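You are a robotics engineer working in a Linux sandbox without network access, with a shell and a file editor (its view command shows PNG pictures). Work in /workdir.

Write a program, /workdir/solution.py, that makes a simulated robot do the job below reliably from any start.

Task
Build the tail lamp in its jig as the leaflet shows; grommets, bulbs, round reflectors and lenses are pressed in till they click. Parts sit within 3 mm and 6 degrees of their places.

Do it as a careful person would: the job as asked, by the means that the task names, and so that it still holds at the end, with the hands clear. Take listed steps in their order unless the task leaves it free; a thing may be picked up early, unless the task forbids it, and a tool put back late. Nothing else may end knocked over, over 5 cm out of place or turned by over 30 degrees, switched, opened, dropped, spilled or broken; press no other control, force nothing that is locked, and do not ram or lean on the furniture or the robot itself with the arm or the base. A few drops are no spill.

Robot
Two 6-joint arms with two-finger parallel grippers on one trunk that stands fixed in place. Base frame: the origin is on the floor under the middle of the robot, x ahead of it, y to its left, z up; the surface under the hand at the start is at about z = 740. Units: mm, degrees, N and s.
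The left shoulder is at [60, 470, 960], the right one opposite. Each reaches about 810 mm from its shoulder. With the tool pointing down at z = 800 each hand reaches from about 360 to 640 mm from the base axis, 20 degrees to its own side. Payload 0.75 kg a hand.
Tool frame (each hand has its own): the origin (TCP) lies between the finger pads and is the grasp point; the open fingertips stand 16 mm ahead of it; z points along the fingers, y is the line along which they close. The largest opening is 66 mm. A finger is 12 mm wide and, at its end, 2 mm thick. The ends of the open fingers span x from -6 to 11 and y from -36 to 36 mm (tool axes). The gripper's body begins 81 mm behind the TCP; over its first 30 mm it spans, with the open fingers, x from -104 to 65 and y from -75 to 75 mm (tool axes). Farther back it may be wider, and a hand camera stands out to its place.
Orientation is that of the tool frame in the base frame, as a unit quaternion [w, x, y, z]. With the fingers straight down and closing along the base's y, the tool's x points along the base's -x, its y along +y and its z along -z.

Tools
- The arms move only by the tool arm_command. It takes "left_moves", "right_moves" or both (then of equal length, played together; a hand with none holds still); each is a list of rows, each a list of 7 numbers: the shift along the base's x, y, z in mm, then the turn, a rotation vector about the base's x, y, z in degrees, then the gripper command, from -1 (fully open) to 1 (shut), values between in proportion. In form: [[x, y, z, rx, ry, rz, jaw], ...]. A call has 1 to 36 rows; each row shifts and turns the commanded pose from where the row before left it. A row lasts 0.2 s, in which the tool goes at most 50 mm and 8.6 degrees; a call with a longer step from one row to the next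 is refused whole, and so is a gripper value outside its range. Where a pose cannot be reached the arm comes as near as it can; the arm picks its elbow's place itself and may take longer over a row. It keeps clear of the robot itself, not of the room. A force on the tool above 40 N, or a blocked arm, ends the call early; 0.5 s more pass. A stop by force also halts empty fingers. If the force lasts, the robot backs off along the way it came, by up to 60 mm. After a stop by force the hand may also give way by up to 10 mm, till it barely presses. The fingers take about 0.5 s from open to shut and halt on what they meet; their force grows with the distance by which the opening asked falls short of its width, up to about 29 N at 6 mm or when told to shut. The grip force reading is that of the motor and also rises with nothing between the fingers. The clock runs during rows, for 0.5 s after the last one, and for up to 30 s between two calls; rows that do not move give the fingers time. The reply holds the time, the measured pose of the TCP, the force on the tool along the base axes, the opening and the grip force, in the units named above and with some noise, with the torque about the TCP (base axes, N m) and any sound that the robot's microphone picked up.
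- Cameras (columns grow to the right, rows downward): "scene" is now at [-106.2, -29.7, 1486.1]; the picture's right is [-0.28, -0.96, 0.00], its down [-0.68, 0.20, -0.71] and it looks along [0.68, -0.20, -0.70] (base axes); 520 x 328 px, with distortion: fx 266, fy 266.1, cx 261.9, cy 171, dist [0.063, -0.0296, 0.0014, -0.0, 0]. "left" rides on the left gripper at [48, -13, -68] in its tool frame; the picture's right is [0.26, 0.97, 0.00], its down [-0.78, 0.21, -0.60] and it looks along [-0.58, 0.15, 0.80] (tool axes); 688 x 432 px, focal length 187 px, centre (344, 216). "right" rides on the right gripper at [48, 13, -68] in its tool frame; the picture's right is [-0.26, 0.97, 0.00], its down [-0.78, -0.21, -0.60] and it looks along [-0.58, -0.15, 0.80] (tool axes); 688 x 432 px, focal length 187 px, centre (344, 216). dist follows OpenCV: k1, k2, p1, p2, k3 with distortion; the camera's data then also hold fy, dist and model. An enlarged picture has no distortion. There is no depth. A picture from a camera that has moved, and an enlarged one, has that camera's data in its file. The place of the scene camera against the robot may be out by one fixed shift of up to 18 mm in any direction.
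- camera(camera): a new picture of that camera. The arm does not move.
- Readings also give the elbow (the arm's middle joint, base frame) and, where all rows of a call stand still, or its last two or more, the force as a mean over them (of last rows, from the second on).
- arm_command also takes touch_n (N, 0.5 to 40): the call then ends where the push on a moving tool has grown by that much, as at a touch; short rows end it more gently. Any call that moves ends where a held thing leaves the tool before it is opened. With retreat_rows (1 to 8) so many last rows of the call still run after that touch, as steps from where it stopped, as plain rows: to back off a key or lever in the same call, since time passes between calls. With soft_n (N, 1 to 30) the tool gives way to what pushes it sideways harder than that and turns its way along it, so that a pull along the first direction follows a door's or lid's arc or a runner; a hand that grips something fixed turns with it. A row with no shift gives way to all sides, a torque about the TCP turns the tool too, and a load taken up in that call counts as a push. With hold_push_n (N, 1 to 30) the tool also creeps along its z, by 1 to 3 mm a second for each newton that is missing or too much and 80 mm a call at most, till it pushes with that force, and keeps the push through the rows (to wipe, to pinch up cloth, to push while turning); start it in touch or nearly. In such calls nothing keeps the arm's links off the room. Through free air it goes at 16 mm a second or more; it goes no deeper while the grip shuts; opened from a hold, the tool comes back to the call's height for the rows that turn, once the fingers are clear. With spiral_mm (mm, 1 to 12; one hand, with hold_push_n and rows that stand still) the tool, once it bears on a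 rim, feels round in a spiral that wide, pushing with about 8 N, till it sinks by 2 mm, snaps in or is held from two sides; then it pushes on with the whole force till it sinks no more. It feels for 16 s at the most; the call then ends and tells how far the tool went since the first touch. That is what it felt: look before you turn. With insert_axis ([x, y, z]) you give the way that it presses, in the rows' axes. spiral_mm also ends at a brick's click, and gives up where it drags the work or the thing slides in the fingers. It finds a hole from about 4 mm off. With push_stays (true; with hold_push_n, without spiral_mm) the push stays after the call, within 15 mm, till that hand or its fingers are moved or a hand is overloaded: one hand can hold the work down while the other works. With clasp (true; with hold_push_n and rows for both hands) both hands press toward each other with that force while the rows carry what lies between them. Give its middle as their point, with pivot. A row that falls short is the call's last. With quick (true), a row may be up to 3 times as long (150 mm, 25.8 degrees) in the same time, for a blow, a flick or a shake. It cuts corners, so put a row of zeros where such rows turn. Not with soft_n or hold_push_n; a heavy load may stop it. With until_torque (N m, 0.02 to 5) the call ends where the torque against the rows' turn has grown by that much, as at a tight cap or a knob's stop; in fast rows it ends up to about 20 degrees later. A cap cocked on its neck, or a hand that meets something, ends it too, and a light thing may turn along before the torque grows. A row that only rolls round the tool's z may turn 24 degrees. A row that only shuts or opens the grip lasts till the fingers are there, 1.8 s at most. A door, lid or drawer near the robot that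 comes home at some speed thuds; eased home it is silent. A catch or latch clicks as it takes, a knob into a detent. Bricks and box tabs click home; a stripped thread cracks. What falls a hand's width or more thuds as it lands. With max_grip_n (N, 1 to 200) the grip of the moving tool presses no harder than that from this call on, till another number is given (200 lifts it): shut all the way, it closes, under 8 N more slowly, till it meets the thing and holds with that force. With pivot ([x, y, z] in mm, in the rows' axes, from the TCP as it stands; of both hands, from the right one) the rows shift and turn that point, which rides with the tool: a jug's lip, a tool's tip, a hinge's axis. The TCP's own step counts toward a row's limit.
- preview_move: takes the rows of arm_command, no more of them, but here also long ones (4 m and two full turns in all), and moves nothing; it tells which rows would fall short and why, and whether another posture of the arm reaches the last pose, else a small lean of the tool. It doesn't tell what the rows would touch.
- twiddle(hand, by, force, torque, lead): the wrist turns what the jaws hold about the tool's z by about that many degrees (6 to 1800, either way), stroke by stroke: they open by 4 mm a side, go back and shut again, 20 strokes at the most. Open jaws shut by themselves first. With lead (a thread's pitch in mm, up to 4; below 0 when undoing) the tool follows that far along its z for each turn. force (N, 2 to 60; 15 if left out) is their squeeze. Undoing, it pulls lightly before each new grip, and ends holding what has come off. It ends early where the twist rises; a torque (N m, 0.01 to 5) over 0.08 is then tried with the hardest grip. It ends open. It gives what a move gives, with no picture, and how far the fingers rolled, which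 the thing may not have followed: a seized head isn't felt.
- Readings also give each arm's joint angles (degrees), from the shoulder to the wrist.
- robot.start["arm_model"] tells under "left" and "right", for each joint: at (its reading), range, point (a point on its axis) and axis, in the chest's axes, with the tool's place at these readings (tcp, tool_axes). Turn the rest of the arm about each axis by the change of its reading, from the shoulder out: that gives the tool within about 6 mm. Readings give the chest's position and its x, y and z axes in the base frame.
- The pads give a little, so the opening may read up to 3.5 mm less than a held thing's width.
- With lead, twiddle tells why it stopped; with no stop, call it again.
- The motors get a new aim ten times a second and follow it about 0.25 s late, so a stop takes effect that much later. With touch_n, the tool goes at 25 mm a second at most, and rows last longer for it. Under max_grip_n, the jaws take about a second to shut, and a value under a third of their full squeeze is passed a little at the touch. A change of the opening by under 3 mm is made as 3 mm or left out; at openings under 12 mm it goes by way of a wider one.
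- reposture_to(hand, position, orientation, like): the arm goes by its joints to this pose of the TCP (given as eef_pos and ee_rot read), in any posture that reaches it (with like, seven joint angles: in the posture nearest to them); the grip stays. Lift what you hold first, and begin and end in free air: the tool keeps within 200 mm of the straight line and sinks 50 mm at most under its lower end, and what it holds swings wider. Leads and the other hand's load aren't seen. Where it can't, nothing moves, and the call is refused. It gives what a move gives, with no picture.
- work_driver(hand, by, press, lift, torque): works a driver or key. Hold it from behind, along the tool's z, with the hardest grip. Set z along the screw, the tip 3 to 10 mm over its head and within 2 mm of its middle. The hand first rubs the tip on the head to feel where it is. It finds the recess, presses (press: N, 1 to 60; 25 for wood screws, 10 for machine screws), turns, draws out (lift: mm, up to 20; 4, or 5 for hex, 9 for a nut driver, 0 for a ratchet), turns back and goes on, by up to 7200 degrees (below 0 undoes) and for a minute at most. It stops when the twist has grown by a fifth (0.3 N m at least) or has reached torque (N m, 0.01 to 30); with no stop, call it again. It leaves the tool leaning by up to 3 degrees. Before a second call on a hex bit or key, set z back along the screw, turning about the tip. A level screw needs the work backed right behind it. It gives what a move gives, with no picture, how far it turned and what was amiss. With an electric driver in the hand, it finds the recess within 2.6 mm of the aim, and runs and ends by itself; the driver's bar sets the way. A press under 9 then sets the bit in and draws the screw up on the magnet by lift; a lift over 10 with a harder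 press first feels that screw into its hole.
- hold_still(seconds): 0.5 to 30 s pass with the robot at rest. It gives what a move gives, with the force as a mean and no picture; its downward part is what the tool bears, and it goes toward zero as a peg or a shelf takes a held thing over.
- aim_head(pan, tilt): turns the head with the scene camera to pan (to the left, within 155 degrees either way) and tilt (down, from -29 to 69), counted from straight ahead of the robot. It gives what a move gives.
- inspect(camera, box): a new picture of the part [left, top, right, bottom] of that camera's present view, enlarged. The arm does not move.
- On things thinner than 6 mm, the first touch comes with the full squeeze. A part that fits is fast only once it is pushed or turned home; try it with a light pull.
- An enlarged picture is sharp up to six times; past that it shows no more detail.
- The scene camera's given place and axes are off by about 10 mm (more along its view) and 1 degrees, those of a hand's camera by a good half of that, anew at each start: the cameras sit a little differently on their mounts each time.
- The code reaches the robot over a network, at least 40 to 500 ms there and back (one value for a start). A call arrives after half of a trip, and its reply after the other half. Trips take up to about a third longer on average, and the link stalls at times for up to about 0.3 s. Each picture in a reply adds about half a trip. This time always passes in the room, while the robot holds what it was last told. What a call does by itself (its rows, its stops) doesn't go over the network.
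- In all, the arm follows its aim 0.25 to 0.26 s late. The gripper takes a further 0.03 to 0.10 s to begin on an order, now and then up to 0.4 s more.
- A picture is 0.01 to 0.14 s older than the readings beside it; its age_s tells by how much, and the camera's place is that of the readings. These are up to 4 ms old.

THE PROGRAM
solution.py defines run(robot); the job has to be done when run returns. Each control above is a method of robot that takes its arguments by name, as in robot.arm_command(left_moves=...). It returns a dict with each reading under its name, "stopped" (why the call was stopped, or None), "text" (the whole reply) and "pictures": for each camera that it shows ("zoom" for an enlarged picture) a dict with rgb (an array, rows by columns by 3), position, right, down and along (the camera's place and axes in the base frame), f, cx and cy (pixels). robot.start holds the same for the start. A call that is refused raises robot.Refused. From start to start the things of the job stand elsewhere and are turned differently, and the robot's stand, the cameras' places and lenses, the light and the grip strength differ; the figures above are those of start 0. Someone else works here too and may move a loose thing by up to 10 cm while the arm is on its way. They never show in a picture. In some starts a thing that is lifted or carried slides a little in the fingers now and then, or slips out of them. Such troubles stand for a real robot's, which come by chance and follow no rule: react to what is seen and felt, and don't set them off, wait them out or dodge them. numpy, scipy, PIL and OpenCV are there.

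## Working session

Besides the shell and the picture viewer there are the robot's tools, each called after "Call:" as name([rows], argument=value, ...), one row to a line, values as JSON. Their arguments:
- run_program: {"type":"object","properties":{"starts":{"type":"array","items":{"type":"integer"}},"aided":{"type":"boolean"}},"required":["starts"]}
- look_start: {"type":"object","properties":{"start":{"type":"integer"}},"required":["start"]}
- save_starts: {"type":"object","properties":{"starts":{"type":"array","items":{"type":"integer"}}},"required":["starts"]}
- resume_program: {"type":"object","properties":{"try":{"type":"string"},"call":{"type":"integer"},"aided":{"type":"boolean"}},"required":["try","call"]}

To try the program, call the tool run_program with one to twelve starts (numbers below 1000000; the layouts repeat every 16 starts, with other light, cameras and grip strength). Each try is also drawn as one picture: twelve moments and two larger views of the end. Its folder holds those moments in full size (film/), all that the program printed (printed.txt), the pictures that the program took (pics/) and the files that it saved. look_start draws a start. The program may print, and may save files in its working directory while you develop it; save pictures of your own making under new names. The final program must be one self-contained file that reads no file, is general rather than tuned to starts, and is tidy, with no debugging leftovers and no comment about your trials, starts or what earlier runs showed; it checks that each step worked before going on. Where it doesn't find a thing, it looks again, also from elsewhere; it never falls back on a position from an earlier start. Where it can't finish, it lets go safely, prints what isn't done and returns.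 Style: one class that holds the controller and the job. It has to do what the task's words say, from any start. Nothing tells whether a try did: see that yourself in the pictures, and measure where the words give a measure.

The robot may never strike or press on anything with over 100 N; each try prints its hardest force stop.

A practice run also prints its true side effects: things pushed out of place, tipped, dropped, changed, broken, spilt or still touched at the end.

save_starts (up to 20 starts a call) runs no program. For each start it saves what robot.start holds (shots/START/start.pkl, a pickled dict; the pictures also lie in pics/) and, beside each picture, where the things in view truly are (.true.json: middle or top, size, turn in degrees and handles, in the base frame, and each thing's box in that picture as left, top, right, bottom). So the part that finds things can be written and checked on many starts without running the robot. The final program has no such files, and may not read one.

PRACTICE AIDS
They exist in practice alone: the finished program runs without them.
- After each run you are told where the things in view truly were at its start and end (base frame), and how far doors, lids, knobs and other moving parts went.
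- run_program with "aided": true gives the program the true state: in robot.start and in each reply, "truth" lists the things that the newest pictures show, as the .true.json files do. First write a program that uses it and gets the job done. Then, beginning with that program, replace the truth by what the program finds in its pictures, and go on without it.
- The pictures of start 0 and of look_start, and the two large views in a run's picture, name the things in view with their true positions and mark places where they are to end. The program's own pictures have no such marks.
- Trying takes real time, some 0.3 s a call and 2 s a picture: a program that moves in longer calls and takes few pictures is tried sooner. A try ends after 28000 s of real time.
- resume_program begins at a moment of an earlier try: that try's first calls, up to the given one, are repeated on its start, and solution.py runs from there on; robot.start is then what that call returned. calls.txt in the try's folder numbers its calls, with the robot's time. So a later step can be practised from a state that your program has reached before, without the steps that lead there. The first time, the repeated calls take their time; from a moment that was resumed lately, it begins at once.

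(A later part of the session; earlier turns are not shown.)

```bash
cd /workdir && cat src/c_vis.py
```

```text
# ---------------------------------------------------------------- outlines in pictures
# Poses here are in the camera's frame. `blockers` are (shape, pose) pairs that may hide a thing, and
# `around` gives them for any pose of that thing.


def project(view, points):
    return view.f * points[..., :2] / np.maximum(points[..., 2:], 1) + view.centre


def hidden(points, blockers):
    """Which of the points lie behind a solid."""
    out, distance = np.zeros(len(points), bool), norm(points, axis=1)
    for shape, T in blockers:
        eye, rays = inv(T)[:3, 3], unit(points) @ T[:3, :3]
        centres = np.array([solid.centre for solid in shape]) - eye
        grazed = (centres ** 2).sum(1) - (rays @ centres.T) ** 2 < [solid.radius ** 2 for solid in shape]
        for k in np.flatnonzero(grazed.any(0)):
            solid, near = shape[k], np.flatnonzero(grazed[:, k] & ~out)
            height = ((solid.quads[:, 0] - eye) * solid.normals).sum(1)
            front = height < 0
            if len(near) and front.any():
                Q = solid.quads[front] - eye
                fans = np.cross(Q, np.roll(Q, -1, 1)).transpose(1, 2, 0)
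                i, j = np.nonzero((rays[near] @ fans <= 1e-6).all(0))
                depth = height[front][j] / np.minimum((rays[near[i]] * solid.normals[front][j]).sum(1), -1e-9)
                out[near[i[depth < distance[near[i]] - 0.8]]] = True
    return out


def visible(view, points, blockers):
    """Indices of the points that show in the picture."""
    uv = project(view, points)
    inside = np.flatnonzero((points[:, 2] > 15) & (uv > 3).all(1) & (uv < view.size - 4).all(1))
    return inside[~hidden(points[inside], blockers)]


def outline(view, shape, T, blockers=(), step=6):
    """Points and directions (in the thing's frame) along its visible edges, and their spacing in pixels."""
    eye, ends = inv(T)[:3, 3], []
    for solid in shape:
        facing = (((eye - solid.quads[:, 0]) * solid.normals).sum(1) > 0)[solid.sides]
        ends.append(solid.ends[(facing[:, 0] != facing[:, 1]) | (facing[:, 0] & solid.sharp)])
    ends = np.concatenate(ends)
    E = apply(T, ends)
    length = norm(unit(E[:, 0]) - unit(E[:, 1]), axis=1) * view.f + 1e-6
    total = np.cumsum(length)
    step = min(step, total[-1] / 200)
    at = np.arange(step / 2, total[-1], step)
    i = np.searchsorted(total, at)
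    t, d = 1 - (total[i] - at) / length[i], norm(E[i], axis=2)
    t = t * d[:, 0] / (t * d[:, 0] + (1 - t) * d[:, 1])
    along = ends[i, 1] - ends[i, 0]
    points = ends[i, 0] + t[:, None] * along
    seen = visible(view, apply(T, points), [*blockers, (shape, T)])
    return points[seen], unit(along[seen]), step


def edge_normals(view, T, points, along):
    uv = project(view, apply(T, points))
    tangent = unit(project(view, apply(T, points + 0.1 * along)) - uv)
    return uv, np.c_[-tangent[:, 1], tangent[:, 0]]


def edge_motion(view, T, points, normals):
    """Pixels that each point moves along its normal for a small step of the thing."""
    C = apply(T, points)
    g = view.f / C[:, 2:] * np.c_[normals, -(normals * C[:, :2]).sum(1) / C[:, 2]] @ T[:3, :3]
    return np.c_[g, np.radians(np.cross(points, g))]


def make_view(camera, rgb, f, cx, cy):
    """A picture with its gradients and, for twelve edge directions, the distance to the nearest such edge."""
    image = cv2.GaussianBlur(np.log(rgb.astype('f4') + 25), (0, 0), 0.9)
    gx, gy = cv2.Sobel(image, -1, 1, 0) / 8, cv2.Sobel(image, -1, 0, 1) / 8
    xx, yy, xy = (gx * gx).sum(2), (gy * gy).sum(2), (gx * gy).sum(2)
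    angle, size = 0.5 * np.arctan2(2 * xy, xx - yy), np.sqrt(xx + yy) * 1e4
    edges = cv2.Canny((size * np.cos(angle)).astype('i2'), (size * np.sin(angle)).astype('i2'), 300, 600,
                      L2gradient=True) > 0
    layers = [~(edges & (np.abs(np.cos(angle - k * np.pi / 12)) > 0.96)) for k in range(12)]
    distances = [cv2.distanceTransform(layer.astype('u1'), cv2.DIST_L2, 3).clip(0, 255).round().astype('u1')
                 for layer in layers]
    return Record(camera=camera, rgb=rgb, f=f, centre=np.array([cx, cy]) - 0.5, size=np.array(rgb.shape[1::-1]),
                  gradients=(gx, gy), distances=np.array(distances))


def nearest_edges(view, uv, normals, reach):
    """For each outline point the offset to the best picture edge along its normal, and how clean that edge is."""
    s = np.arange(-reach - 1, reach + 1.1, 0.5)
    at = (uv[:, None] + s[:, None] * normals[:, None]).astype('f4')
    aside = np.c_[normals[:, 1], -normals[:, 0]].astype('f4')[:, None]
    gx, gy = (sum(cv2.remap(g, at + k * aside, None, cv2.INTER_CUBIC) for k in (-1.5, 0, 1.5)) / 3
              for g in view.gradients)
    a, b = normals[:, 0, None, None], normals[:, 1, None, None]
    across, along = norm(gx * a + gy * b, axis=2), norm(gx * b - gy * a, axis=2)
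    middle = across[:, 1:-1]
    clean = np.maximum(middle - 1.5 * along[:, 1:-1], 0)
    good = clean ** 2 / (clean ** 2 + 0.022 ** 2) * (middle >= across[:, :-2]) * (middle > across[:, 2:])
    k = (good * clean ** 0.3 * np.exp(-1.5 * (s[1:-1] / reach) ** 2)).argmax(1)
    i = np.arange(len(k))
    before, peak, after = across[i, k], across[i, k + 1], across[i, k + 2]
    fine = 0.25 * (after - before) / np.maximum(2 * peak - before - after, 1e-6)
    return s[k + 1] + fine.clip(-0.25, 0.25), good[i, k]


def search(view, shape, T, around, spread, count=5000):
    """The three poses within about `spread` (a covariance's root) of T whose outline lies best on picture edges."""
    points, along, _ = outline(view, shape, T, around(T))
    if len(points) < 8:
        return [T]
    pick = np.linspace(0, len(points) - 1, min(len(points), 110)).astype(int)
    points = points[pick]
    uv, normals = edge_normals(view, T, points, along[pick])
    width, height = view.size
    layer = np.round(bearing(normals) / 15).astype(int) % 12 * height * width
    Ju, Jv = (edge_motion(view, T, points, normals * 0 + axis) @ spread for axis in np.eye(2))
    metric = (Ju.T @ Ju + Jv.T @ Jv) / len(points)
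    random = np.random.default_rng(0)
    Z = random.standard_normal((count, 6)) * np.linspace(0, 1.5, count)[:, None] ** 0.3
    for blur, keep in zip(np.geomspace(max(np.sqrt(np.trace(metric)) / 5, 2.5), 1.5, 5), (40, 20, 12, 8, 3)):
        u, v = uv[:, 0] + 0.5 + Z @ Ju.T, uv[:, 1] + 0.5 + Z @ Jv.T
        d = view.distances.ravel()[layer + v.clip(0, height - 1).astype(int) * width + u.clip(0, width - 1).astype(int)]
        Z = Z[np.argsort(0.004 * (Z ** 2).sum(1) - (1 / (1 + (d / blur) ** 2)).mean(1))[:1000]]
        best = []
        while len(Z) and len(best) < keep:
            best.append(Z[0])
            Z = Z[((Z - Z[0]) @ metric * (Z - Z[0])).sum(1) > (1.5 * blur) ** 2]
        jitter = np.linalg.cholesky(inv(metric / (0.6 * blur) ** 2 + 4 * np.eye(6)))
        Z = np.repeat(best, count // 2 // len(best), 0)
        Z = np.vstack([best, Z + random.standard_normal(Z.shape) @ jitter.T])
    return [nudge(T, spread @ z) for z in best]


def refine(view, model, T, around, spread):
    """Draws an outline onto the picture's edges; gives the pose, the share that matches and the information won."""
    start, prior = T, inv(spread @ spread.T)
    free = np.array([1, 1, 1, 1, 1, model.symmetry > 0])
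    for reach in (5, 3.5, 2.5, 2):
        points, along, spacing = outline(view, model.shape, T, around(T))
        if len(points) < 12:
            return Record(T=start, score=0, length=0, information=np.zeros((6, 6)))
        uv, normals = edge_normals(view, T, points, along)
        offset, good = nearest_edges(view, uv, normals, reach)
        J, back, step = edge_motion(view, T, points, normals) * free, gap(T, start), np.zeros(6)
        for scale in reach * np.array([1, 0.6, 0.4, 0.35]):
            weight = good / (1 + ((offset - J @ step) / scale) ** 2) ** 2 / scale ** 2 / (1 + good.sum() / 15)
            step = np.linalg.solve(J.T * weight @ J + prior, J.T @ (weight * offset) + prior @ back)
        T = nudge(T, step)
    noise = np.hypot(0.45, 0.09 * view.f / apply(T, points)[:, 2])
    weight = good / (1 + ((offset - J @ step) / (1.5 * noise)) ** 4)
    information = J.T * (weight / noise ** 2) @ J / (1 + weight.sum() / 10)
    doubt = np.r_[points.mean(0) - inv(T)[:3, 3], 0, 0, 0] * 0.15 / norm(points.std(0))  # size tells distance poorly
    information -= np.outer(information @ doubt, information @ doubt) / (1 + doubt @ information @ doubt)
    return Record(T=T, score=weight.sum() / (len(weight) + 5), length=len(weight) * spacing, information=information)


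def locate(view, model, T, around, spread):
    fits = [refine(view, model, guess, around, spread) for guess in search(view, model.shape, T, around, spread)]
    return max(fits, key=lambda fit: fit.score - 0.003 * (np.linalg.solve(spread, gap(T, fit.T)) ** 2).sum())


def stitch(tiles):
    """Joins enlarged pictures of one camera, evening out their exposure; gives rgb, f, cx and cy."""
    f, (height, width) = tiles[0]['f'], tiles[0]['rgb'].shape[:2]
    cx, cy = (max(tile[key] for tile in tiles) for key in ('cx', 'cy'))
    size = int(cx - min(tile['cx'] for tile in tiles) + width), int(cy - min(tile['cy'] for tile in tiles) + height)
    total, weight = np.zeros((*size[::-1], 3), 'f4'), np.zeros((*size[::-1], 1), 'f4')
    feather = np.outer(*[np.minimum(np.arange(n), np.arange(n)[::-1]).clip(0.01, 8) for n in (height, width)])
    for tile in tiles:
        k = f / tile['f']
        M = np.array([[k, 0, cx - 0.5 - k * (tile['cx'] - 0.5)], [0, k, cy - 0.5 - k * (tile['cy'] - 0.5)]])
        image = cv2.warpAffine(tile['rgb'].astype('f4'), M, size, flags=cv2.INTER_CUBIC, borderMode=cv2.BORDER_REPLICATE)
        share = cv2.warpAffine(feather.astype('f4'), M, size)[..., None]
        both = ((share > 1) & (weight > 1))[..., 0]
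        if both.any():
            image *= np.median(total[both] / weight[both] / np.maximum(image[both], 1), axis=0)
        total += share * image
        weight += share
    return (total / np.maximum(weight, 1e-6)).clip(0, 255).astype('u1'), f, cx, cy


# ---------------------------------------------------------------- colours

BENCH_GREEN = 116, 149, 127
# Lowest and highest log(red / green), log(blue / green) and log(green), each less that of the green bench.
COLOURS = {
    'bench': ((-0.15, -0.08, -1.2), (0.1, 0.08, 0.4)),
    'wood': ((0.36, -0.21, -0.6), (0.47, -0.07, 0.5)),
    'brown': ((0.62, -0.2, -0.9), (0.84, -0.04, -0.2)),
    'dark': ((0.16, -0.02, -3), (0.4, 0.26, -0.5)),
    'white': ((0.2, 0.02, 0.2), (0.35, 0.2, 2)),
    'chrome': ((0.14, -0.03, -0.5), (0.35, 0.2, 2)),
    'brass': ((0.28, -1, -0.7), (0.52, -0.27, 0.5)),
    'amber': ((0.53, -3, -0.6), (1, -0.26, 0.6)),
    'red': ((0.88, -0.2, -1.5), (3, 0.3, 0.3)),
}


def colour_maps(rgb):
    """For each colour, how well every pixel matches it (0 to 1)."""
    log = np.log(cv2.GaussianBlur(rgb.astype('f4'), (0, 0), 1) + 8)
    green = log[..., 1] - np.maximum(log[..., 0], log[..., 2] - 0.05) > 0.08
    bench = np.median(log[green], 0) if green.mean() > 0.03 else np.log(np.float32(BENCH_GREEN))
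    r, g, b = np.moveaxis(log - bench, 2, 0)
    hue = np.dstack([r - g, b - g, g])
    margin = np.float32([0.05, 0.05, 0.12])
    return {name: (1 - np.maximum(low - hue, hue - high) / margin).min(2).clip(0, 1).astype('f2')
            for name, (low, high) in zip(COLOURS, np.float32(list(COLOURS.values())))}


def sample(image, uv):
    u, v = np.moveaxis(np.round(uv).astype(int), -1, 0)
    return image[v.clip(0, image.shape[0] - 1), u.clip(0, image.shape[1] - 1)]


def skin(view, model, T, blockers):
    """Pixels spread over those visible faces of a thing that have its main colour."""
    solids = [solid for solid in model.shape if solid.colour == model.colour]
    quads = np.concatenate([solid.quads for solid in solids])
    weight = (np.concatenate([solid.areas for solid in solids]) @ inv(T)[:3, 3]).clip(0)
    random = np.random.default_rng(0)
    mix = random.dirichlet([0.5] * 4, 80)[..., None]
    points = apply(T, (quads[random.choice(len(quads), 80, p=weight / weight.sum())] * mix).sum(1))
    return project(view, points[visible(view, points, [*blockers, (model.shape, T)])])


def silhouette(view, things, grow):
    mask = np.zeros(view.size[::-1], 'u1')
    for shape, T in things:
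        for solid in shape:
            hull = cv2.convexHull(project(view, apply(T, solid.points)).round().astype('i4'))
            cv2.fillConvexPoly(mask, hull, 1)
            cv2.polylines(mask, [hull], True, 1, 2 * round(grow) + 1)
    return mask


def disc(radius):
    span = np.arange(-int(radius), int(radius) + 1)
    return (np.hypot(span, span[:, None]) <= radius + 0.3).astype('u1')


def blobs(image, radius, count):
    """Centres of the strongest patches of about that radius."""
    k = max(1, int(radius / 6))
    small = cv2.resize(image.astype('f4'), None, fx=1 / k, fy=1 / k, interpolation=cv2.INTER_AREA)
    inner, outer = (cv2.GaussianBlur(small, (0, 0), s * radius / k) for s in (0.45, 0.9))
    response, centres = inner - 0.9 * outer, []
    for _ in range(count):
        _, peak, _, at = cv2.minMaxLoc(response)
        if peak < 0.08:
            break
        centres.append((np.array(at) + 0.5) * k - 0.5)
        cv2.circle(response, at, int(1.1 * radius / k), 0, -1)
    return centres


def slide(view, model, T, blockers, colour, reach):
    """Shifts a guess across the picture by up to `reach` pixels to where edges and colour match best."""
    points, along, _ = outline(view, model.shape, T, blockers, 30)
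    patch = skin(view, model, T, blockers)
    if len(points) < 12 or len(patch) < 8:
        return 0, T
    uv, normals = edge_normals(view, T, points, along)
    grid = np.mgrid[-1:1:15j, -1:1:15j].reshape(2, -1).T[:, None] * reach
    u, v = np.moveaxis((uv + grid + 0.5).clip(0, view.size - 1).astype(int), -1, 0)
    d = view.distances[np.round(bearing(normals) / 15).astype(int) % 12, v, u]
    score = (1 / (1 + (d / max(2, reach / 7)) ** 2)).mean(1) + 0.5 * sample(colour, patch + grid).mean(1)
    return score.max(), shift(*grid[score.argmax(), 0] * T[2, 3] / view.f) @ T
```

```bash
cd /workdir && cat src/d_class.py
```

```text
# ---------------------------------------------------------------- the controller and the job

PARK = {'left': [200, 620, 1060], 'right': [230, -480, 1080]}
GRID = np.array([180, -820])  # the corner of the 1 mm maps of the bench
GRID_SIZE = 700, 1500
MARGINS = 0, 1.5, 3, 5
REGRASP = 4  # the cost of putting a part down and taking it anew
SLIDE = 8  # and that of sliding the jig
FRICTION = np.array([0.28, 0.66, 0.46, 0.15, 0.12, 0.3])  # degrees by which a moving joint trails its aim
DROOP = np.array([0, 1.07, 0.91, 0, -0.23, 0])  # degrees by which the joints hang off their aim at mid reach
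SAG = np.array([0.63, 1.43, 0.2, 0.3])  # and how that grows with their levers
SEEK = [(0, 0), (0, 0)] + [r * rot([0, 0, 137.5 * k])[0, :2] for k, r in enumerate(np.linspace(1.2, 3, 10))]
WOBBLE = np.array([0.8, 0.8, 0.8, 0.25, 0.25, 0.25])  # what the arm model leaves unexplained


def cells(pitch, z):
    """The points of a map of the bench, at that pitch and height."""
    x, y = np.mgrid[:GRID_SIZE[0]:pitch, :GRID_SIZE[1]:pitch]
    return np.dstack([x + GRID[0], y + GRID[1], 0 * x + z])


class Setback(Exception):
    """A step did not work; it may be tried again after a fresh look."""


class LampBuilder:
    def __init__(self, robot):
        self.robot, self.reply = robot, robot.start
        self.frames, self.covariance = [], np.zeros((0, 0))
        scene = self.reply['pictures']['scene']
        self.head = self.add_frame([12, 12, 12, 1, 1, 1], f=scene['f'], centre=(scene['cx'], scene['cy']), aimed=False)
        self.arms = {hand: self.add_arm(hand) for hand in HANDS}
        self.things = [self.add_frame(np.ones(6), name=name, model=KINDS[name], found=False, seat=None)
                       for name in (*FIXTURES, 'housing', *(name for name, _ in SEATS))]
        self.jig, *self.trays, self.housing = self.things[:4]
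        self.seats = [Record(name='housing', T=NEST, parent=self.jig, part=None)]
        self.seats += [Record(name=name, T=T, parent=self.housing, part=None) for name, T in SEATS]
        self.grasps = {name: grasps(name) for name in HANDLING}
        self.ready = self.clicked = False
        self.mirages = []  # where the head camera showed a part that a close look did not
        self.clutter = np.zeros(GRID_SIZE, 'f4')
        self.bench = np.zeros(GRID_SIZE, 'u1')
        self.overview, self.wall = None, GRID[1]

    # ------------------------------------------------------------ the filter

    def add_frame(self, spread, parent=None, T=np.eye(4), **traits):
        n = len(self.covariance)
        frame = Record(T=T, parent=parent, at=slice(n, n + len(spread)), J=np.eye(6), errors=None, **traits)
        self.covariance = np.pad(self.covariance, (0, len(spread)))
        self.covariance[frame.at, frame.at] = np.diag(np.square(spread))
        self.frames.append(frame)
        return frame

    def add_arm(self, hand):
        base = self.add_frame([2, 2, 2.5, 0.1, 0.1, 0.1])
        links = self.add_frame([1, 1, 1.5, 2.5, 2.5, 3, 0.5, 0.5, 0.7, 0.7], base, hand=hand)
        links.errors = np.zeros(10)
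        tool = self.add_frame(WOBBLE, links)
        picture = self.reply['pictures'][hand]
        camera = self.add_frame([3.5, 3.5, 4.5, 0.35, 0.35, 0.35], tool, MOUNT[hand], f=picture['f'],
                                size=np.array(picture['rgb'].shape[1::-1]))
        arm = Record(hand=hand, links=links, tool=tool, camera=camera, jaw=self.reply[hand + '_opening'], held=None,
                     origin=None, parked=False, calibrated=False, astray=False)
        links.joints = inverse(hand, self.reading(hand))
        arm.aim = forward(hand, self.balance(links.joints))
        self.bend(links)
        return arm

    def reading(self, hand):
        w, x, y, z = self.reply[hand + '_ee_rot']
        return pose(self.reply[hand + '_eef_pos'], Rotation.from_quat([x, y, z, w]).as_matrix())

    @staticmethod
    def error_terms(joints):
        """How an arm's ten errors, an offset for each joint and a sag for four, add to the joint readings."""
        shoulder, forearm, roll, pitch = np.radians([joints[1] + 11, joints[1] + joints[2], joints[3], joints[4]])
        hand = np.sin(forearm) * np.cos(pitch) + np.cos(forearm) * np.cos(roll) * np.sin(pitch)
        elbow = np.sin(forearm) + 0.25 * hand
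        levers = [0, 1.5 * np.sin(shoulder) + elbow - 1.8, elbow - 0.9, -np.sin(forearm) * np.sin(roll) * np.sin(pitch),
                  np.sin(forearm) * np.cos(roll) * np.cos(pitch) + np.cos(forearm) * np.sin(pitch), 0]
        return np.c_[np.eye(6), np.diag(levers)[:, 1:5]]

    def bend(self, links):
        terms = self.error_terms(links.joints)
        links.T, J = chain(links.hand, links.joints + terms @ links.errors)
        links.J = J @ terms

    def follow(self, arm, T):
        """Takes in a new reading of a tool's pose; the unexplained error fades with the distance moved."""
        joints, at = inverse(arm.hand, T), arm.tool.at
        kept = np.exp(-norm((joints - arm.links.joints) / [25, 25, 40, 60, 60, 90]) - 0.02)
        arm.links.joints = joints
        self.bend(arm.links)
        arm.tool.T = nudge(np.eye(4), kept * gap(np.eye(4), arm.tool.T))
        self.covariance[at] *= kept
        self.covariance[:, at] *= kept
        self.covariance[at, at] += np.diag(WOBBLE ** 2 * (1 - kept ** 2))

    def world(self, frame):
        return self.world(frame.parent) @ frame.T if frame else np.eye(4)

    def middle(self, thing):
        return apply(self.world(thing), thing.model.centre)

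    def relative(self, viewer, frame):
        """The pose of a frame as seen from another, and how it changes with the filter's state."""
        W, H = self.world(frame), np.zeros((6, len(self.covariance)))
        for sign, link in ((1, frame), (-1, viewer)):
            while link:
                H[:, link.at] += sign * adjoint(inv(W) @ self.world(link)) @ link.J
                link = link.parent
        return inv(self.world(viewer)) @ W, H

    def fuse(self, viewer, frame, seen, information):
        """Takes in one measurement of a frame's pose as seen from another."""
        values, vectors = np.linalg.eigh(information)
        root, done = (vectors * np.sqrt(values.clip(0))).T, np.zeros(len(self.covariance))
        for _ in range(3):
            T, H = self.relative(viewer, frame)
            H = root @ H
            gain = self.covariance @ H.T @ inv(H @ self.covariance @ H.T + np.eye(6))
            step = gain @ (H @ done - root @ gap(seen, T)) - done
            done += step
            for link in self.frames:
                if link.errors is None:
                    link.T = nudge(link.T, step[link.at])
                else:
                    link.errors += step[link.at]
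                    self.bend(link)
        self.covariance -= gain @ H @ self.covariance
        self.covariance = (self.covariance + self.covariance.T) / 2

    def loosen(self, thing, spread, about=None):
        """Adds doubt to a thing's pose, in the axes of the world pose `about` (else the base's, at its middle)."""
        A = adjoint(inv(self.world(thing)) @ (pose(self.middle(thing)) if about is None else about)) * spread
        self.covariance[thing.at, thing.at] += A @ A.T

    def assume(self, thing, T, spread, parent=None):
        """Forgets a thing's past and takes it to be about there."""
        thing.T, thing.parent, thing.found = T, parent, True
        self.covariance[thing.at] = self.covariance[:, thing.at] = 0
        self.loosen(thing, spread)

    def attach(self, thing, parent):
        """From now on the thing moves with that frame."""
        thing.T, H = self.relative(parent, thing)
        thing.parent = parent
        self.covariance[thing.at] = H @ self.covariance
        self.covariance[:, thing.at] = self.covariance @ H.T

    # ------------------------------------------------------------ seeing

    @staticmethod
    def camera_pose(picture):
        U, _, V = np.linalg.svd(np.c_[picture['right'], picture['down'], picture['along']])
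        return pose(picture['position'], U @ V)

    def known(self, *but):
        return [thing for thing in self.things if thing.found and not any(thing is other for other in but)]

    def surroundings(self, view, thing, T):
        """What may hide a thing that is expected at T, as a function of where in the picture it proves to be."""
        eye, centre = inv(self.world(view.camera)), apply(T, thing.model.centre)
        riding = [(finger_shape(self.reply[arm.hand + '_opening']), inv(arm.camera.T))
                  for arm in self.arms.values() if arm.camera is view.camera]
        standing, raised = [], apply(inv(eye) @ T, thing.model.points)[:, 2].min() > BENCH + 4
        for other in self.known(thing):
            U = eye @ self.world(other)
            at = apply(U, other.model.centre)
            if other.parent is view.camera.parent is not None:
                riding.append((other.model.shape, U))
            elif norm(np.cross(at, unit(centre))) < other.model.radius + thing.model.radius + 10:
                standing.append((other.model.shape[int(other.name in FIXTURES and raised):], U))
        if view.camera is self.head:
            return lambda _: standing
        return lambda now: riding + [(shape, now @ inv(T) @ U if thing.model.radius > 60 else
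                                      pose(apply(now, thing.model.centre) - centre) @ U) for shape, U in standing]

    def sighting(self, view, frame, model, around):
        T, H = self.relative(view.camera, frame)
        spread = np.linalg.cholesky(2 * H @ self.covariance @ H.T + np.diag([0.2] * 3 + [0.05] * 3))
        return locate(view, model, T, around, spread)

    def observe(self, view, thing, least=0.35, jump=None, about=None):
        """Looks for a thing where it is expected, and takes the sighting in if the outline matches.

        With `jump` it is also sought that much farther off, in case it has slid or been moved.
        """
        around = self.surroundings(view, thing, self.relative(view.camera, thing)[0])
        fit, before = self.sighting(view, thing, thing.model, around), self.covariance.copy()
        if jump:
            self.loosen(thing, jump, about)
            wide = self.sighting(view, thing, thing.model, around)
            if wide.score > max(fit.score, least) + 0.06:
                fit = wide
            else:
                self.covariance = before
        if fit.score >= least:
            self.fuse(view.camera, thing, fit.T, fit.information)
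        return fit.score >= least

    def look(self, arm, point=None, radius=0):
        """A picture from a hand's camera: all of its view, or enlarged round a point."""
        if point is None:
            picture = self.robot.camera(camera=arm.hand)['pictures'][arm.hand]
        else:
            at, half = apply(inv(self.world(arm.camera)), point), arm.camera.size / 2
            reach = half * np.clip(arm.camera.f * radius * norm(at) / at[2] ** 2 / half[1], 1 / 6, 1)
            centre = (half + arm.camera.f * at[:2] / at[2]).clip(reach, 2 * half - reach)
            box = np.r_[centre - reach, centre + reach].round().astype(int).tolist()
            picture = self.robot.inspect(camera=arm.hand, box=box)['pictures']['zoom']
        self.follow(arm, self.camera_pose(picture) @ inv(MOUNT[arm.hand]))
        return make_view(arm.camera, *(picture[key] for key in ('rgb', 'f', 'cx', 'cy')))

    def glance(self, point):
        """An enlarged picture from the head camera round a point."""
        centre = project(self.head, apply(inv(self.world(self.head)), point))
        box = np.r_[centre - (64, 40), centre + (64, 40)].round().astype(int).tolist()
        picture = self.robot.inspect(camera='scene', box=box)['pictures']['zoom']
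        return make_view(self.head, *(picture[key] for key in ('rgb', 'f', 'cx', 'cy')))

    def floor_at(self, point, *but):
        """The height of the bench, tray, jig or housing under a point."""
        height = BENCH
        for thing in self.known(*but):
            if thing.model.radius > 100 and thing.parent in (None, self.jig):
                W = self.world(thing)
                at = tuple(apply(inv(W), point)[:2])
                for solid in thing.model.shape:
                    if solid.radius > 50 and solid.points[:, 2].max() < 25 and cv2.pointPolygonTest(
                            cv2.convexHull(solid.points[:, :2].astype('f4')), at, True) > -5:
                        height = max(height, W[2, 3] + solid.points[:, 2].max())
        return height

    def on_lamp(self, part):
        return self.floor_at(self.middle(part), part) > BENCH + 15

    def judge(self, view, thing, W, around):
        """Fits a thing's outline near a guessed pose and rates the result by edges, colour and the way it lies."""
        model, eye, fixture = thing.model, self.world(view.camera), thing.name in FIXTURES
        tilt, side = 5 if 1 < lean(W) < 179 else 1, 1 + 0.03 * model.radius
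        spread = adjoint(inv(W) @ pose(apply(W, model.centre))) * [side, side, 8 if fixture else 3, tilt, tilt, 5]
        fit = locate(view, model, inv(eye) @ W, around, spread)
        fit.world, fit.tilt, scale = self.grounded(view, thing, eye @ fit.T), tilt, view.f / fit.T[2, 3]
        patch = skin(view, model, fit.T, around(fit.T))
        fit.colour = np.r_[sample(view.colours[model.colour], patch), 0].mean(dtype=float)
        inner, outer = (silhouette(view, [(model.shape, fit.T)], mm * scale) for mm in (1, 5))
        fit.spill = 0 if fixture else np.r_[view.strange[outer > inner], 0].mean()
        fit.merit = ((fit.score - 0.25) * np.sqrt(fit.length / scale / model.radius / 8) + 0.4 * fit.colour
                     - 0.6 * fit.spill + likelihood(model, fit.world) + self.rib_bonus(view, thing, fit.T))
        return fit

    def grounded(self, view, thing, W):
        """Shifts a pose along the line of sight till the thing stands on what is under it."""
        centre, points = apply(W, thing.model.centre), apply(W, thing.model.points)
        ray = centre - self.world(view.camera)[:3, 3]
        ray, low = ray / ray[2], points[:, 2].min()
        if thing.name in FIXTURES:
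            return pose(ray * (BENCH - W[2, 3])) @ W
        return pose(ray * (self.floor_at(centre + ray * (BENCH + 9 - low), thing) - low)) @ W

    def recognise(self, view, thing, pixel):
        """The best reading of a patch of colour as this thing, lying in any way."""
        model, eye = thing.model, self.world(view.camera)
        sighted = apply(eye, 500 * np.r_[(pixel - view.centre) / view.f, 1])
        best, around = Record(merit=-9, score=0), None
        for group in attitudes(model):
            guesses = []
            for R in group:
                heart = apply(R, model.centre if model.radius > 40 else model.shape[0].centre)
                T = inv(eye) @ self.grounded(view, thing, pose(sighted - heart) @ R)
                around, size = around or self.surroundings(view, thing, T), model.radius * view.f / T[2, 3]
                score, T = slide(view, model, T, around(T), view.colours[model.colour], 0.4 * size)
                guesses.append((score + likelihood(model, R), eye @ T))
            for _, W in sorted(guesses, key=lambda guess: -guess[0])[:5]:
                fit = self.judge(view, thing, self.grounded(view, thing, W), around)
                best = max(best, fit, key=lambda option: option.merit)
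            if best.score > 0.7 and best.spill < 0.1 and thing.name != 'reflector':
                break
        return best

    def find_board(self, view, thing):
        """Looks for the jig or a tray: a rectangle of its colour with the bench round it."""
        uv = project(view, apply(inv(self.world(view.camera)), cells(4, BENCH + 9)))
        own, green = (((uv > 0) & (uv < view.size)).all(2) * sample(view.colours[name] * view.workplace, uv).astype('f4')
                      for name in (thing.model.colour, 'bench'))
        near, half = np.moveaxis(np.mgrid[-240:241:4, -240:241:4], 0, 2), np.ptp(thing.model.points[:, :2], axis=0) / 2
        scores, yaws, fits = [], range(0, 180, 3), []
        for yaw in yaws:
            beyond = (abs(near @ rot([0, 0, yaw])[:2, :2]) - half).max(2)
            inside, rim = np.float32(beyond < 0), np.float32(abs(beyond - 8) < 8)
            scores.append(cv2.filter2D(own - 3 * green, -1, inside / inside.sum())
                          + cv2.filter2D(green - own, -1, rim / rim.sum()))
        best = np.max(scores, axis=0)
        for other in self.known():
            if other.name in FIXTURES:
                best[norm(cells(4, 0)[..., :2] - self.middle(other)[:2], axis=2) < 150] = -9
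        for _ in range(2):
            i, j = np.unravel_index(best.argmax(), best.shape)
            for yaw in yaws[np.argmax([score[i, j] for score in scores])] + np.array([0, 180]):
                W = pose(cells(4, BENCH)[i, j]) @ turn(z=yaw) @ shift(*-thing.model.centre[:2])
                around = self.surroundings(view, thing, inv(self.world(view.camera)) @ W)
                fits += [self.judge(view, thing, W, around)] * int(best[i, j] > 0.6)
            cv2.circle(best, (int(j), int(i)), 45, -9, -1)
        if fits:
            thing.fit = fit = max(fits, key=lambda option: option.merit)
            level = shift(*fit.world[:2, 3], BENCH) @ turn(z=bearing(fit.world[:, 0]))
            self.assume(thing, level, [30, 30, 0.2, 0.05, 0.05, 10])
            self.fuse(view.camera, thing, fit.T, fit.information)

    @staticmethod
    def rib_bonus(view, thing, T):
        """An amber lens is nearly square; its ribs run along its y."""
        if thing.name != 'amber lens':
            return 0
        top = np.mgrid[-14:14:29j, -14:14:29j, 36:37].reshape(3, -1).T
        uv = project(view, apply(T, top))
        slopes = np.stack([sample(g, uv).sum(1) for g in view.gradients], 1)
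        across, along = (np.var((slopes * unit(project(view, apply(T, top + axis)) - uv)).sum(1)) for axis in np.eye(3)[:2])
        return 0.15 * (across - along) / (across + along + 1e-12)

    def find(self, view, name):
        """Looks all over a view for the missing parts of one kind."""
        model, tried = KINDS[name], []
        missing = [thing for thing in self.things if thing.name == name and not thing.found]
        radius = 0.75 * model.radius * view.scale

        def plausible(fit):
            taken = [self.middle(other) for other in self.known() if other.model.colour == model.colour]
            taken += [spot for kind_name, spot in self.mirages if kind_name == name and view.camera is self.head]
            return fit.score > 0.3 and fit.merit > 0.3 and all(
                norm(apply(fit.world, model.centre) - spot) > 0.8 * model.radius for spot in taken)

        while missing:
            colour = view.colours[model.colour] * view.workplace * self.unexplained(view)
            if model.radius < 40:
                bulk = np.ones((int(52 * view.scale),) * 2, 'u1')
                colour *= 1 - cv2.morphologyEx(cv2.dilate(view.strange, disc(2)), cv2.MORPH_OPEN, bulk)
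            for pixel in blobs(colour, radius, len(missing) + (2 if model.radius > 40 else 7)):
                if all(norm(pixel - fit.pixel) > 0.3 * radius for fit in tried):
                    tried.append(self.recognise(view, missing[0], pixel))
                    tried[-1].pixel = pixel
                    if plausible(tried[-1]) and tried[-1].merit > 0.7 and tried[-1].spill < 0.15:
                        break
            fits = [fit for fit in tried if plausible(fit)]
            if not fits:
                return
            self.adopt(view, missing.pop(0), max(fits, key=lambda option: option.merit))

    def adopt(self, view, thing, fit):
        """Takes a thing to lie as it was recognised; its height is in doubt where the ground is uneven."""
        centre, reach = apply(fit.world, thing.model.centre), min(thing.model.radius, 20)
        floors = [self.floor_at(centre + reach * rot([0, 0, angle])[0]) for angle in range(0, 360, 90)]
        rough = 0.6 + 0.5 * np.ptp(floors) + 10 * (max(floors) > BENCH + 15)
        thing.fit = fit
        self.assume(thing, fit.world, [20, 20, rough + 2 * (view.camera is self.head), 2 * fit.tilt, 2 * fit.tilt, 10])
        self.fuse(view.camera, thing, fit.T, fit.information)

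    def unexplained(self, view, *but):
        """The pixels that no known thing covers; those that show neither bench nor board are marked strange."""
        eye = inv(self.world(view.camera))
        free = 1 - silhouette(view, [([solid for solid in thing.model.shape if solid.colour not in ('wood', 'brown')],
                                      eye @ self.world(thing)) for thing in self.known(*but)], 1)
        view.strange = free * (sum(view.colours[name] for name in ('bench', 'wood', 'brown')) < 0.4)
        return free

    def take_stock(self, view):
        """Finds everything in the head camera's view: first where it was, then anywhere."""
        view.colours, view.scale = colour_maps(view.rgb), view.f / 930
        green = cv2.morphologyEx((view.colours['bench'] > 0.5).astype('u1'), cv2.MORPH_OPEN, disc(8))
        _, labels, stats, _ = cv2.connectedComponentsWithStats(green)
        view.workplace = np.zeros(green.shape, 'u1')
        cv2.fillConvexPoly(view.workplace, cv2.convexHull(cv2.findNonZero(green * (stats[labels, 4] > 20000))), 1)
        for thing in self.known():
            if thing.name in FIXTURES:
                self.observe(view, thing, 0.3, [8, 8, 0, 0, 0, 3])
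            elif not thing.parent:
                thing.found = self.observe(view, thing, np.clip(thing.fit.score - 0.15, 0.35, 0.5)) or self.on_lamp(thing)
        for thing in (self.jig, *self.trays):
            if not thing.found:
                self.find_board(view, thing)
        for name in ('red lens', 'amber lens', 'housing', 'reflector', 'amber bulb', 'bowl', 'white bulb', 'collar',
                     'grommet'):
            self.find(view, name)
        eye = inv(self.world(self.head))
        explained = silhouette(view, [(thing.model.shape, eye @ self.world(thing)) for thing in self.known()], 4)
        strange = cv2.morphologyEx((view.colours['bench'] < 0.5) * (1 - explained), cv2.MORPH_OPEN, disc(4))
        self.overview = Record(f=view.f, centre=view.centre, size=view.size, workplace=view.workplace,
                               strange=cv2.morphologyEx(strange, cv2.MORPH_CLOSE, disc(6)))
        self.map_bench()

    def map_bench(self):
        """Maps the bench top up to the wall, and how tall at most the things are that do not belong to the job."""
        view, eye = self.overview, inv(self.world(self.head))
        uv = project(view, apply(eye, cells(2, BENCH)))
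        seen = ((uv > 15) & (uv < view.size - 15)).all(2)
        bench = seen & (sample(view.workplace, uv) > 0)
        self.wall = GRID[1] + 2 * np.argmax(bench.sum(0) > 20)
        solid = seen & (np.cumsum(bench.any(1)) > 15)[:, None] & (cells(2, 0)[..., 1] > self.wall + 15)
        height = np.zeros(seen.shape, 'f4')
        for z in range(0, 250, 5):
            solid &= sample(view.strange, project(view, apply(eye, cells(2, BENCH + z)))) > 0
            height[solid] = z
        self.bench, self.clutter = (a.repeat(2, 0).repeat(2, 1) for a in (bench.astype('u1'), height))
```

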